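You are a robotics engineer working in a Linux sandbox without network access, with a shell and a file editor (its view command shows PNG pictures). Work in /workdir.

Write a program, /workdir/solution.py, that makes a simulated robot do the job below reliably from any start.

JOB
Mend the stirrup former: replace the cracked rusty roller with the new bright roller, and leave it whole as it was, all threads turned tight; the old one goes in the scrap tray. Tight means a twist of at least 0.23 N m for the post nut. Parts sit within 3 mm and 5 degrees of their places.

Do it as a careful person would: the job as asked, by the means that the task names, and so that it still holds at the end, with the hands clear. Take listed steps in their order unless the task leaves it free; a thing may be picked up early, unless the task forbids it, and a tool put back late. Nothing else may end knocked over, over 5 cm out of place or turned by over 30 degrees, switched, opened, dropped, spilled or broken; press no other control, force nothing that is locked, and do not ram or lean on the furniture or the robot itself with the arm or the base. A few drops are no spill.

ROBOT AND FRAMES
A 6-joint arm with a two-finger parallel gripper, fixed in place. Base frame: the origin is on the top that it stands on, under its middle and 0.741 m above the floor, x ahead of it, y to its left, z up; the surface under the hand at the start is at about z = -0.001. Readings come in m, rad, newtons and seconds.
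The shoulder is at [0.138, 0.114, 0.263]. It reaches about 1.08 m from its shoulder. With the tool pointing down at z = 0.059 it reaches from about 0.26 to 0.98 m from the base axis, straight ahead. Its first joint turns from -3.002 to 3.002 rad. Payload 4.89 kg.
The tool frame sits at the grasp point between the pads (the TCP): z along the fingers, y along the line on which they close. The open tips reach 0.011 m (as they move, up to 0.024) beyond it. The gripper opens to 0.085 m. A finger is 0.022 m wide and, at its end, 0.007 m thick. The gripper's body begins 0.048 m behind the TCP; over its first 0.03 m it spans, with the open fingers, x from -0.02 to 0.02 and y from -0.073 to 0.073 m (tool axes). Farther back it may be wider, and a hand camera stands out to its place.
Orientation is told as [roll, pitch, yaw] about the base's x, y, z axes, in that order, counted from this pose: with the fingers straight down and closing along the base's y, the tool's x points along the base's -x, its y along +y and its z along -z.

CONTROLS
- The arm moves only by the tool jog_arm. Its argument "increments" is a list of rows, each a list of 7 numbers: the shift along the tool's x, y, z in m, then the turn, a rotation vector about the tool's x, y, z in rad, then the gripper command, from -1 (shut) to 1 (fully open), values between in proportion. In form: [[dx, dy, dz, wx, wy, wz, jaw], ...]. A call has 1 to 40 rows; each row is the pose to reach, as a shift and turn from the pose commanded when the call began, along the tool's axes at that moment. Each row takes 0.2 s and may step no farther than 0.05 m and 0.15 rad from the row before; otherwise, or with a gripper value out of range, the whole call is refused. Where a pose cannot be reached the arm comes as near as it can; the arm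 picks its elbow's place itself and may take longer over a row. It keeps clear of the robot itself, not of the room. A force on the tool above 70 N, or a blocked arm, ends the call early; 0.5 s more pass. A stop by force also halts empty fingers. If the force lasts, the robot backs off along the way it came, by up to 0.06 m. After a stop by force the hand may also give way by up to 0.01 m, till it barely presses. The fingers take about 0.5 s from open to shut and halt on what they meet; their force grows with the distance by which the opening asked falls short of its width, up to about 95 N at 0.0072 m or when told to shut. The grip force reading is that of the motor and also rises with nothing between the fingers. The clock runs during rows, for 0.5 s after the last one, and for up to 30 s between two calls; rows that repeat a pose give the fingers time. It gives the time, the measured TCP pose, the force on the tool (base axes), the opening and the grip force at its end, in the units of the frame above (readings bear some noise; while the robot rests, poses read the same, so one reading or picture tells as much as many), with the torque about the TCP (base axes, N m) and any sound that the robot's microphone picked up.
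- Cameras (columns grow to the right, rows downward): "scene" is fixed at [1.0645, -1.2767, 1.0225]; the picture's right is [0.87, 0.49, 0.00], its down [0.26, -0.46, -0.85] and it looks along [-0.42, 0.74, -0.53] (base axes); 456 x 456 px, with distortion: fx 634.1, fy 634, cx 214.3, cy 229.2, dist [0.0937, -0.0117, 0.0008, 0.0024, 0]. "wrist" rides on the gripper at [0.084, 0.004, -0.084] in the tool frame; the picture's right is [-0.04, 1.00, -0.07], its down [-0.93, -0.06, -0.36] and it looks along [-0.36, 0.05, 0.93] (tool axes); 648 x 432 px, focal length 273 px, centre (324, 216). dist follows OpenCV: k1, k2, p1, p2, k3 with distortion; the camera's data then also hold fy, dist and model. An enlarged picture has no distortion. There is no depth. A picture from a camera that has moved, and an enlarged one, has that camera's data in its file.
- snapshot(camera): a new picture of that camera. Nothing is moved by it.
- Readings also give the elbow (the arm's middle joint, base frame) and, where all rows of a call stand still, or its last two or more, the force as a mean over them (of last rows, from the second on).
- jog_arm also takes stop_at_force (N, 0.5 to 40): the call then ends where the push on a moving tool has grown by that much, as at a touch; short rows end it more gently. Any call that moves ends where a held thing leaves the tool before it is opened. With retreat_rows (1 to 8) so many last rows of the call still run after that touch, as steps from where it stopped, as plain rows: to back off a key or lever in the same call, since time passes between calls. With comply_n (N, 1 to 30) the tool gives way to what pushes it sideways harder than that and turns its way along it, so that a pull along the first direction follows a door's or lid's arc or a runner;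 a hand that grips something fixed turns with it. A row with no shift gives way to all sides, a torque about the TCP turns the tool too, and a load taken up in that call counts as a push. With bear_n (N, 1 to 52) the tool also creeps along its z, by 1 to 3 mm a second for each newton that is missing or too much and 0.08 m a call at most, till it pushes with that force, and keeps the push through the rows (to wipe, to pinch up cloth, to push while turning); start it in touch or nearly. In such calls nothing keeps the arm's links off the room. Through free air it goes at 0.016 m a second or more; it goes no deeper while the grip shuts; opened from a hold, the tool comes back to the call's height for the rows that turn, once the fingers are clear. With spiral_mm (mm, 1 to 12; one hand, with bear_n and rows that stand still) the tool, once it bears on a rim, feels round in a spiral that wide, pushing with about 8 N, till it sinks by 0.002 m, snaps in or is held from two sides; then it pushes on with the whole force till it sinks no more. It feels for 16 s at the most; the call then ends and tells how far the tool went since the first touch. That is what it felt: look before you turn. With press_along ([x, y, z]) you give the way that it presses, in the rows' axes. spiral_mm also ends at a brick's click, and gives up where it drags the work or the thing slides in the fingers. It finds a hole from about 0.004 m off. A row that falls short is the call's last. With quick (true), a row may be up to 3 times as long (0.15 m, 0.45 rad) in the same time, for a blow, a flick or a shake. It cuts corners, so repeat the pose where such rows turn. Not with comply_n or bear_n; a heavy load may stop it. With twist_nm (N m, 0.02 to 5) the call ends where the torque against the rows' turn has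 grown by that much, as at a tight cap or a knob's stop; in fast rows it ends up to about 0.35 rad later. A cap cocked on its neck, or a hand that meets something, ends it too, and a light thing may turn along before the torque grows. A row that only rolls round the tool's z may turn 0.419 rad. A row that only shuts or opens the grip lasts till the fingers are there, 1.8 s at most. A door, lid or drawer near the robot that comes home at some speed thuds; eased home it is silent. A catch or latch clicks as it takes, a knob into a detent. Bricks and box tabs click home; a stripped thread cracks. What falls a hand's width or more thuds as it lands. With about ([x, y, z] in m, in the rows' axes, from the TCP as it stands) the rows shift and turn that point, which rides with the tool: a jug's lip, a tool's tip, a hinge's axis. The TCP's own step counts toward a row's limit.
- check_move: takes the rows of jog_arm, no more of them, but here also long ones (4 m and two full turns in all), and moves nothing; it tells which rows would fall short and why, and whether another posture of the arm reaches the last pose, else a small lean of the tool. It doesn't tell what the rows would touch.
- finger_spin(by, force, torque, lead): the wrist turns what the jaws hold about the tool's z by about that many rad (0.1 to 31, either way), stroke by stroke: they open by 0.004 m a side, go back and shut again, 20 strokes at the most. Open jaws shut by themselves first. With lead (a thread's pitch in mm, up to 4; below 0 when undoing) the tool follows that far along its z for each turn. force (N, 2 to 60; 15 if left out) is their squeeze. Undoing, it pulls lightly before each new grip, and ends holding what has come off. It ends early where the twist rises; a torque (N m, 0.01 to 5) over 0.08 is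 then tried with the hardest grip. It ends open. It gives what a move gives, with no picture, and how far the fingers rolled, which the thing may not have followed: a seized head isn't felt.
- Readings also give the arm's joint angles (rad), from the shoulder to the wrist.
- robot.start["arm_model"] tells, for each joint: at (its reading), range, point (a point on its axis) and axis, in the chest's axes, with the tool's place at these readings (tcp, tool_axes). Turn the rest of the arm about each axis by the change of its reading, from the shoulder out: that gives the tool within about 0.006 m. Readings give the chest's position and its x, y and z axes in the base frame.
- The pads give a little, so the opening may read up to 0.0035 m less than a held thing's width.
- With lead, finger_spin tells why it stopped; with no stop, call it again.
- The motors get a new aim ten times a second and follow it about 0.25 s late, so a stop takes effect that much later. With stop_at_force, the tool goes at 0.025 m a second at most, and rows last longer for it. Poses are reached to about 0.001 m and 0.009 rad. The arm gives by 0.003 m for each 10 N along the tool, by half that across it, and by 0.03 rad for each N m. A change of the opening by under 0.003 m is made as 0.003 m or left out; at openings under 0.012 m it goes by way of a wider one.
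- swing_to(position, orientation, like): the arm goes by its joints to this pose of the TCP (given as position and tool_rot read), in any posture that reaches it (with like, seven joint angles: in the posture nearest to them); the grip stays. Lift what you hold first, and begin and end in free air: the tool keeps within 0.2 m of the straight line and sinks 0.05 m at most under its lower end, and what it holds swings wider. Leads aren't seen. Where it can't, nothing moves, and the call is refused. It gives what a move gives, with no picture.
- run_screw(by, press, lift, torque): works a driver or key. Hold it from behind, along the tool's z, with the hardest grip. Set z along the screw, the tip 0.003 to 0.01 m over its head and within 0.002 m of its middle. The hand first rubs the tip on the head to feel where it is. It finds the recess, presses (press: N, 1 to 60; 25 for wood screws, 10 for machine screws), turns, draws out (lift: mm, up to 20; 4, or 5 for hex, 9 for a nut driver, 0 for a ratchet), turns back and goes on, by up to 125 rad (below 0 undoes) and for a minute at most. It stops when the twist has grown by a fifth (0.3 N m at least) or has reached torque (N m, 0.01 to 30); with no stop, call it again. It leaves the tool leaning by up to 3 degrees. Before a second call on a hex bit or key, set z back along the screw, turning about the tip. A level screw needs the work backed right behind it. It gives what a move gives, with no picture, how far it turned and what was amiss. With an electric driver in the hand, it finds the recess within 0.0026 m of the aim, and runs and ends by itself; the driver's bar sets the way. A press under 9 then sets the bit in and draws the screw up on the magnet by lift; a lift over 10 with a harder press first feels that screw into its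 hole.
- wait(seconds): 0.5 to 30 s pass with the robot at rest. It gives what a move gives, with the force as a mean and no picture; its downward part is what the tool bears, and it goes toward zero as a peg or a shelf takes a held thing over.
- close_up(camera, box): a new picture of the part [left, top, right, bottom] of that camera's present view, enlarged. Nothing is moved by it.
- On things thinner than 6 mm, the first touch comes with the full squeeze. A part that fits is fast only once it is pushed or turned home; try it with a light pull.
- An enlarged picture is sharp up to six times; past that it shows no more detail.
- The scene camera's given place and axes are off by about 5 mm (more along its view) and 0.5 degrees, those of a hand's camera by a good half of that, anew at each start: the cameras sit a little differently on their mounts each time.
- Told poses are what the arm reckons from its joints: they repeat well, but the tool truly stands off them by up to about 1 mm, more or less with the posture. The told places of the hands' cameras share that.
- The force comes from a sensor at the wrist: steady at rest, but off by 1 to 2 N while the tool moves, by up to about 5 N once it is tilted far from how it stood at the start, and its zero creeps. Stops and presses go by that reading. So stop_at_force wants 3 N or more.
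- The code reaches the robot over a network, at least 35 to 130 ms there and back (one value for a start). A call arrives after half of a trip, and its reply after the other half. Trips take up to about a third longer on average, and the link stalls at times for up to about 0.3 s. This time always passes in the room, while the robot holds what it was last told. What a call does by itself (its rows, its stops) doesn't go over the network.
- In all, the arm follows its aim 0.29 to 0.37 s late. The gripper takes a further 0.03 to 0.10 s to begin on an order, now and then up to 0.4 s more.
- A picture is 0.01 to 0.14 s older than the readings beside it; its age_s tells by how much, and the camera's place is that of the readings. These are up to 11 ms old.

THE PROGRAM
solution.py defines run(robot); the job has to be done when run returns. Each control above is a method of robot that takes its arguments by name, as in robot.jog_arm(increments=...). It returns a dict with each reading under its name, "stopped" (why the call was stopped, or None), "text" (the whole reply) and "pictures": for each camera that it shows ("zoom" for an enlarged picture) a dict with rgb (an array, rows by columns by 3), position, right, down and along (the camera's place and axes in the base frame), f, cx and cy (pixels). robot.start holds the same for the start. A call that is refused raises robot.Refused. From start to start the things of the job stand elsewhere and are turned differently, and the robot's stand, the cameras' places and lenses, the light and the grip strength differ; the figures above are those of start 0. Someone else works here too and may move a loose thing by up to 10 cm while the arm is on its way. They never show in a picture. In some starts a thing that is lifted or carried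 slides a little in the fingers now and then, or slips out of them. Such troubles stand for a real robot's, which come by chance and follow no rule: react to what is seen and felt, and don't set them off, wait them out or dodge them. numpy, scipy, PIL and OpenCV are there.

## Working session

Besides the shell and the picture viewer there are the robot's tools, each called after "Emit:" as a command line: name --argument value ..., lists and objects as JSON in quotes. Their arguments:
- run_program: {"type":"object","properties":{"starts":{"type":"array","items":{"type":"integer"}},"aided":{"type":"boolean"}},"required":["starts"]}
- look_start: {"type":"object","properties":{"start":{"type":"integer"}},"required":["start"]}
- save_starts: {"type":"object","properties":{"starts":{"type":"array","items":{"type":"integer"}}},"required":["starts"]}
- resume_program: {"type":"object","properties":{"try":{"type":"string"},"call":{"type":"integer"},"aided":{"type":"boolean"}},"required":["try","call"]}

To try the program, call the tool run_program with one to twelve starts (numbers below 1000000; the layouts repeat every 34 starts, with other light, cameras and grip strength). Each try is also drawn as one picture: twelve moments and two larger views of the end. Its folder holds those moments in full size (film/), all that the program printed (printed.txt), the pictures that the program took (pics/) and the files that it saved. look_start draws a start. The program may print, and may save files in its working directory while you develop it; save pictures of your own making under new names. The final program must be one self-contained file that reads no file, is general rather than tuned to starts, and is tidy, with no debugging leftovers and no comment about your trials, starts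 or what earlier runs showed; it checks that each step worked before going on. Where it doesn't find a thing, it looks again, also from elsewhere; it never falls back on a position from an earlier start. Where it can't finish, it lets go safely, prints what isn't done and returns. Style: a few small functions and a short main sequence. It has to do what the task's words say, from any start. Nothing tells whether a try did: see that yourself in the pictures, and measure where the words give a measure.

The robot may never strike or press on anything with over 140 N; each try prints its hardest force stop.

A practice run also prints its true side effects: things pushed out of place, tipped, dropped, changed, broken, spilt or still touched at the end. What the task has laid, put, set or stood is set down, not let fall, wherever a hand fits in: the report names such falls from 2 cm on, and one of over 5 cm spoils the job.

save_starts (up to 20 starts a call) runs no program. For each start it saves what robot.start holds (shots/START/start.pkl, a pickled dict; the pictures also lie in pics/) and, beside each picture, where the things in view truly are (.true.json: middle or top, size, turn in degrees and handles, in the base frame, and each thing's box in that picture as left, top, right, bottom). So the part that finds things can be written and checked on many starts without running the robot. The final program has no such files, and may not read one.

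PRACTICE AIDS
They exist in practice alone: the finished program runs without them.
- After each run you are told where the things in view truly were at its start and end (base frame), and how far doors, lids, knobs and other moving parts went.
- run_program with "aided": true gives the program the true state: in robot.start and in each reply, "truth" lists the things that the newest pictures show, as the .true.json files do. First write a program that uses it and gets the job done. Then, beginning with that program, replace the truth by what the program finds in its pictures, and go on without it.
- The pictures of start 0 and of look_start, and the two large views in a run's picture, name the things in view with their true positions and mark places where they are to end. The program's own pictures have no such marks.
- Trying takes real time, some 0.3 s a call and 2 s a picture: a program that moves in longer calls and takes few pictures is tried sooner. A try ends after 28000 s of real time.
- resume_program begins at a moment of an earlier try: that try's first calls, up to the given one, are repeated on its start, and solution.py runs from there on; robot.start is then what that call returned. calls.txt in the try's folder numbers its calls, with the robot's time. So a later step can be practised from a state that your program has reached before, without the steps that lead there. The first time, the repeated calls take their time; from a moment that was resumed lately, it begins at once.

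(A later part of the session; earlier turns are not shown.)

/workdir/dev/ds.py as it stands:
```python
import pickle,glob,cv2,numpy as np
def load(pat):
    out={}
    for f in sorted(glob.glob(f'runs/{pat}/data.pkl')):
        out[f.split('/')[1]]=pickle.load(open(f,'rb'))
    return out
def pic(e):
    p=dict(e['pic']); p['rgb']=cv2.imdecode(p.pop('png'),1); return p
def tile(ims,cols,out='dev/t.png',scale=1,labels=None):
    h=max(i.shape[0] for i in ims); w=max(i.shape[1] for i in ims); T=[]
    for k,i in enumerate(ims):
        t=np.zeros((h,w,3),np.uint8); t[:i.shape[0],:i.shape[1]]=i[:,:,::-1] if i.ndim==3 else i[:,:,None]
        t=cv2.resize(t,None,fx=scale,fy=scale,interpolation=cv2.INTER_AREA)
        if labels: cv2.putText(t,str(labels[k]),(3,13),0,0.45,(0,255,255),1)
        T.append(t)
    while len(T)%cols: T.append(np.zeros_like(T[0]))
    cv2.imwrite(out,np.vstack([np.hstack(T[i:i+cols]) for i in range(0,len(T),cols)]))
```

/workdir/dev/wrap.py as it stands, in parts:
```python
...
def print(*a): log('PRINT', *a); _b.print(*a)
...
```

View /workdir/runs/014_start8/film.png

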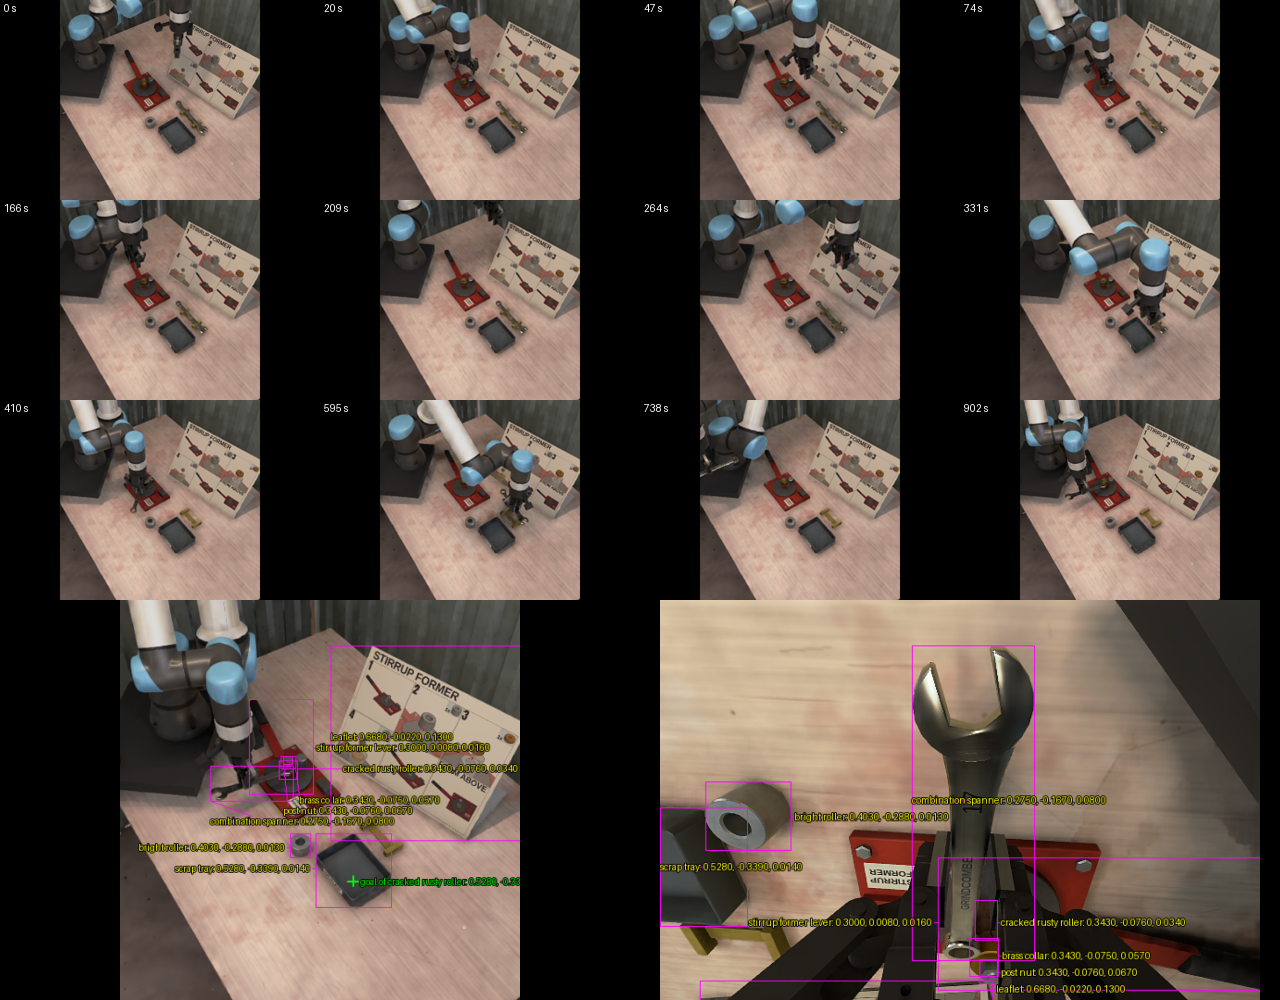

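```bash
cd /workdir; grep -v 'stops so far' runs/014_start8/log.txt | grep -E -B3 'passed its|blocked|short' | cut -c1-330 | head -40; grep -E 'PRINT|spin' runs/014_start8/log.txt | cut -c1-220;  grep -h EVENT runs/012_*/log.txt | cut -c1-260
python3 - <<'E'
import sys; sys.path.insert(0,'dev')
from ds import *
E=load('014_start8')['014_start8']
last=None
for e in E:
    l=e['truth'].get('leaflet',{}).get('centre')
    if l!=last: print(e['tag'],l,e['pos']); last=l
S=[e for e in E if e['tag'] in('242','244','220','234')]
for e in S: print(e['tag'],e['truth']['combination spanner'],e['pos'])
tile([pic(e)['rgb'] for e in S],2)
E
```

```text
59 finger_spin -31 25 1.5 -1.5 -> t 137.1 p [0.3429, -0.0761, 0.0926] r [-0.004, -0.009, 1.862] F [0.4, 0.4, 0.4] T [-0.11, 0.09, 0.01] w 0.0265 g 0.1 
     | fingers rolled: -13.788
     | strokes: 5
60 finger_spin -31 25 1.5 -1.5 -> t 148.7 p [0.3425, -0.0764, 0.0963] r [0.014, 0.012, -1.144] F [0.4, 0.7, 0.9] T [-0.01, 0.13, -0.06] w 0.0071 g 29.7 the force on the tool passed its limit at 70 N (the readings are from after the stop); the commanded pose is now the measured one
--
177 jog_arm 1 rows [-0.0011, 0.0014, -0.0002, 0.0, 0.0004, 0.0097, -0.2706] -> t 319.1 p [0.3427, -0.0752, 0.119] r [-0.002, -0.002, 0.712] F [0.2, 0.3, 0.4] T [-0.05, 0.02, 0.01] w 0.0313 g 0.1 
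178 jog_arm 3 rows [-0.0, 0.0001, 0.0148, 0.0, 0.0, 0.0, -0.2706] 5 -> t 320.4 p [0.3435, -0.0753, 0.104] r [-0.002, -0.004, 0.712] F [0.5, 0.8, 0.9] T [-0.12, 0.08, 0.0] w 0.0313 g 0.0 
179 jog_arm 8 rows [0.0001, 0.0002, 0.0159, 0.0, 0.0, 0.0, -0.2706] 5 -> t 322.8 p [0.3432, -0.0749, 0.0881] r [0.0, -0.004, 0.712] F [0.3, 0.5, 0.8] T [-0.12, 0.06, 0.01] w 0.0313 g 0.1 
180 finger_spin -31 25 1.5 -1.5 -> t 323.7 p [0.3429, -0.0745, 0.0879] r [0.0, -0.004, 0.712] F [0.7, 0.4, 0.6] T [-0.09, 0.1, 0.01] w 0.0164 g 1.2 the force on the tool passed its limit at 70 N (the readings are from after the stop); the commanded pose is now the measured one
--
  EXAMINE nut False score 0.11 err [-227.58 -340.26   21.97] tilt 0.6 (true 0)
404 jog_arm 2 rows [0.0, 0.0, -0.0199, 0.0, 0.0, 0.0, -1.0] -> t 731.7 p [0.1253, -0.4436, 0.3277] r [-0.002, 0.003, 0.721] F [0.1, 0.5, -1.6] T [-0.11, 0.06, 0.01] w 0.0189 g 29.3 
405 jog_arm 7 rows [-0.0096, 0.1961, 0.0001, 0.0, -0.0011, -0.0007, -1.0] -> t 733.1 p [0.087, -0.3961, 0.3273] r [-0.002, 0.002, 0.721] F [0.6, -0.1, -1.3] T [-0.04, 0.13, -0.01] w 0.0189 g 29.5 
     | out of reach, approached as far as the arm can: row 3 (row 3: the arm would meet the robot's body; short by 0.023 m and 0.0 rad)
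--
426 close_up {'camera': 'wrist', 'box': [370, 121, 511, 215]} None
  GLIMPSE nut half 0.025 [0.51 0.49 0.48] err [275.92 278.07 -49.98] tilt 63.4 (true 0) warm 0.01 0.2s
427 jog_arm 4 rows [-0.0086, 0.0956, 0.0, 0.0, 0.0, -0.0003, -1.0] -> t 763.3 p [0.6184, 0.2013, 0.1892] r [-0.003, 0.002, 0.721] F [0.4, 0.1, -0.9] T [-0.08, 0.08, 0.0] w 0.0189 g 29.7 
428 jog_arm 2 rows [-0.0002, 0.0, 0.07, -0.0, -0.0004, -0.0, -1.0] -> t 764.5 p [0.6182, 0.1999, 0.1639] r [-0.016, 0.063, 0.714] F [0.1, 0.4, -1.6] T [-0.11, 0.03, 0.0] w 0.0189 g 29.3 stopped in row 2: the force on the tool passed its limit at 70 N (the readings are from after the stop); the commanded pose is now the measured 
PRINT Setback: the arm was stopped: stopped in row 2: the force on the tool passed its limit at 70 N (the readings are from after the stop); the commanded pose is now the measured one.
--
> set_aside
525 jog_arm 2 rows [0.008, 0.0565, -0.0, 0.0, 0.0004, 0.0011, -1.0] -> t 899.4 p [0.2598, -0.1782, 0.1191] r [-0.026, 0.001, 0.712] F [0.8, -3.5, 0.2] T [-0.25, -0.03, -0.34] w 0.0189 g 29.5 
526 jog_arm 40 rows [-0.0008, 0.002, 0.0799, 0.0, 0.0, 0.0, -1.0] 5 -> t 901.7 p [0.259, -0.1776, 0.1089] r [-0.026, 0.004, 0.708] F [-0.7, -5.7, 1.4] T [-0.27, -0.03, -0.4] w 0.0189 g 29.8 
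     | out of reach, approached as far as the arm can: row 8 (row 8: the arm would meet the robot's body; short by 0.005 m and 0.0 rad)
59 finger_spin -31 25 1.5 -1.5 -> t 137.1 p [0.3429, -0.0761, 0.0926] r [-0.004, -0.009, 1.862] F [0.4, 0.4, 0.4] T [-0.11, 0.09, 0.01] w 0.0265 g 0.1 
60 finger_spin -31 25 1.5 -1.5 -> t 148.7 p [0.3425, -0.0764, 0.0963] r [0.014, 0.012, -1.144] F [0.4, 0.7, 0.9] T [-0.01, 0.13, -0.06] w 0.0071 g 29.7 the force on the tool passed its limit at 70 N (the readings are fro
PRINT Setback: the spanner was not found.
PRINT Setback: the spanner was not found.
PRINT Setback: the spanner was not found.
180 finger_spin -31 25 1.5 -1.5 -> t 323.7 p [0.3429, -0.0745, 0.0879] r [0.0, -0.004, 0.712] F [0.7, 0.4, 0.6] T [-0.09, 0.1, 0.01] w 0.0164 g 1.2 the force on the tool passed its limit at 70 N (the readings are from af
PRINT Setback: the spanner was not gripped.
PRINT Setback: the nut needed the spanner.
271 finger_spin -31 25 1.5 -1.5 -> t 504.0 p [0.3418, -0.0752, 0.0907] r [0.0, -0.003, 0.03] F [0.4, 0.6, -0.4] T [-0.1, 0.07, 0.0] w 0.026 g 0.0 it turns too hard, or the strokes slip, at about 0.76 N m
PRINT Setback: the spanner did not come to rest where it should.
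PRINT Setback: the spanner did not come to rest where it should.
PRINT Setback: the spanner did not come to rest where it should.
PRINT Setback: the spanner did not come to rest where it should.
PRINT Setback: the spanner did not come to rest where it should.
PRINT Setback: the spanner did not come to rest where it should.
PRINT Setback: the arm was stopped: stopped in row 2: the force on the tool passed its limit at 70 N (the readings are from after the stop); the commanded pose is now the measured one.
PRINT Setback: the nut was not found.
PRINT Gave up (the nut was not found). Not done: take off the nut; take off the collar; put the old roller in the tray; fit the new roller; fit the collar; screw the nut on tight.
EVENT grip 72.5 w 0.0189 turned 2.0 [0.12, 0.48, 0.6, 0.68, 0.8, 0.69, 0.82, 0.89, 0.86, 0.85, 0.88, 0.82, 0.79, 0.67, 0.75, 0.79, 0.75, 0.79, 0.79, 0.74, 0.68, 0.66, 0.68, 0.64]
EVENT grip 54.8 w 0.0167 turned 16.0 [0.11, 0.13, 0.32, 0.31, 0.29, 0.27, 0.24, 0.2, 0.18, 0.11, 0.16, 0.12, -0.08, 0.11, -0.02, -0.05, 0.09, -0.0, -0.0, 0.07, 0.06, 0.03, 0.06, 0.05]
EVENT grip 58.1 w 0.0171 turned 16.0 [0.08, 0.35, 0.77, 0.61, 0.56, 0.8, 0.49, 0.72, 0.35, 0.37, 0.71, 0.45, 0.61, 0.13, -0.05, 0.1, 0.01, -0.02, 0.04, -0.02, -0.08, 0.06, -0.07, 0.02]
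EVENT grip 56.0 w 0.0168 turned 16.0 [0.12, 0.13, 0.07, 0.1, 0.02, 0.17, 0.2, 0.14, 0.18, 0.16, 0.16, 0.08, -0.08, 0.11, -0.01, -0.0, 0.06, 0.05, 0.09, 0.07, 0.08, -0.01, -0.0, 0.03]
EVENT grip 29.7 w 0.0186 turned 0.0 [0.22, 0.35, 0.34, 0.33, 0.39, 0.39, 0.41, 0.37, 0.39, 0.34, 0.36, 0.34, 0.33, 0.32, 0.33, 0.31, 0.31, 0.32, 0.3, 0.31, 0.27, 0.26, 0.3, 0.26]
EVENT grip 66.5 w 0.0173 turned 15.0 [0.26, 0.69, 0.63, 0.68, 0.64, 0.74, 0.62, 0.75, 0.69, 0.7, 0.74, 0.15, 0.13, 0.11, 0.1, 0.07, 0.06, 0.06, 0.06, 0.05, 0.05, 0.07, 0.05, 0.04]
EVENT grip 96.3 w 0.0168 turned 15.0 [0.26, 0.46, 0.6, 0.79, 0.57, 0.83, 0.8, 0.65, 0.44, 0.79, 0.77, 0.15, 0.01, 0.02, -0.01, -0.02, 0.01, 0.11, 0.11, 0.08, -0.04, 0.04, 0.06, 0.04]
EVENT grip 34.3 w 0.0186 turned 0.0 [0.11, 0.35, 0.34, 0.33, 0.44, 0.47, 0.47, 0.44, 0.48, 0.31, 0.43, 0.4, 0.43, 0.34, 0.42, 0.35, 0.35, 0.39, 0.36, 0.36, 0.35, 0.34, 0.32, 0.32]
EVENT grip 35.7 w 0.0167 turned 16.0 [0.12, 0.17, 0.31, 0.28, 0.23, 0.25, 0.2, 0.19, 0.15, 0.14, 0.16, 0.11, 0.15, 0.11, 0.13, 0.07, 0.11, 0.09, 0.09, 0.09, 0.07, 0.04, 0.06, 0.04]
EVENT grip 59.0 w 0.0168 turned 16.0 [0.31, 0.14, 0.26, 0.12, 0.25, 0.17, 0.13, 0.2, 0.06, 0.07, 0.03, -0.0, -0.05, 0.1, -0.02, 0.07, -0.03, 0.08, -0.0, 0.04, 0.02, -0.01, -0.0, 0.05]
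3 [0.675, -0.014, 0.13] [0.5031, -0.104, 0.33]
432 [0.668, -0.022, 0.13] [0.6754, 0.125, 0.1905]
220 {'name': 'combination spanner', 'centre': [0.587, -0.234, 0.016], 'size': [0.215, 0.039, 0.011], 'yaw': -48.0, 'tilt': 2, 'foot_top_z': [0.009, 0.022], 'handles': [[0.587, -0.235, 0.016]]} [0.5997, -0.2524, 0.1826]
234 {'name': 'combination spanner', 'centre': [0.587, -0.234, 0.016], 'size': [0.215, 0.039, 0.011], 'yaw': -48.0, 'tilt': 2, 'foot_top_z': [0.009, 0.022], 'handles': [[0.587, -0.235, 0.016]]} [0.6003, -0.2481, 0.1828]
242 {'name': 'combination spanner', 'centre': [0.339, -0.195, 0.096], 'size': [0.215, 0.039, 0.011], 'yaw': 85.0, 'tilt': 1, 'foot_top_z': [0.089, 0.102], 'handles': [[0.34, -0.194, 0.096]]} [0.3419, -0.1752, 0.1184]
244 {'name': 'combination spanner', 'centre': [0.341, -0.196, 0.082], 'size': [0.215, 0.039, 0.011], 'yaw': 85.0, 'tilt': 1, 'foot_top_z': [0.075, 0.088], 'handles': [[0.342, -0.196, 0.082]]} [0.3443, -0.1769, 0.1044]
```

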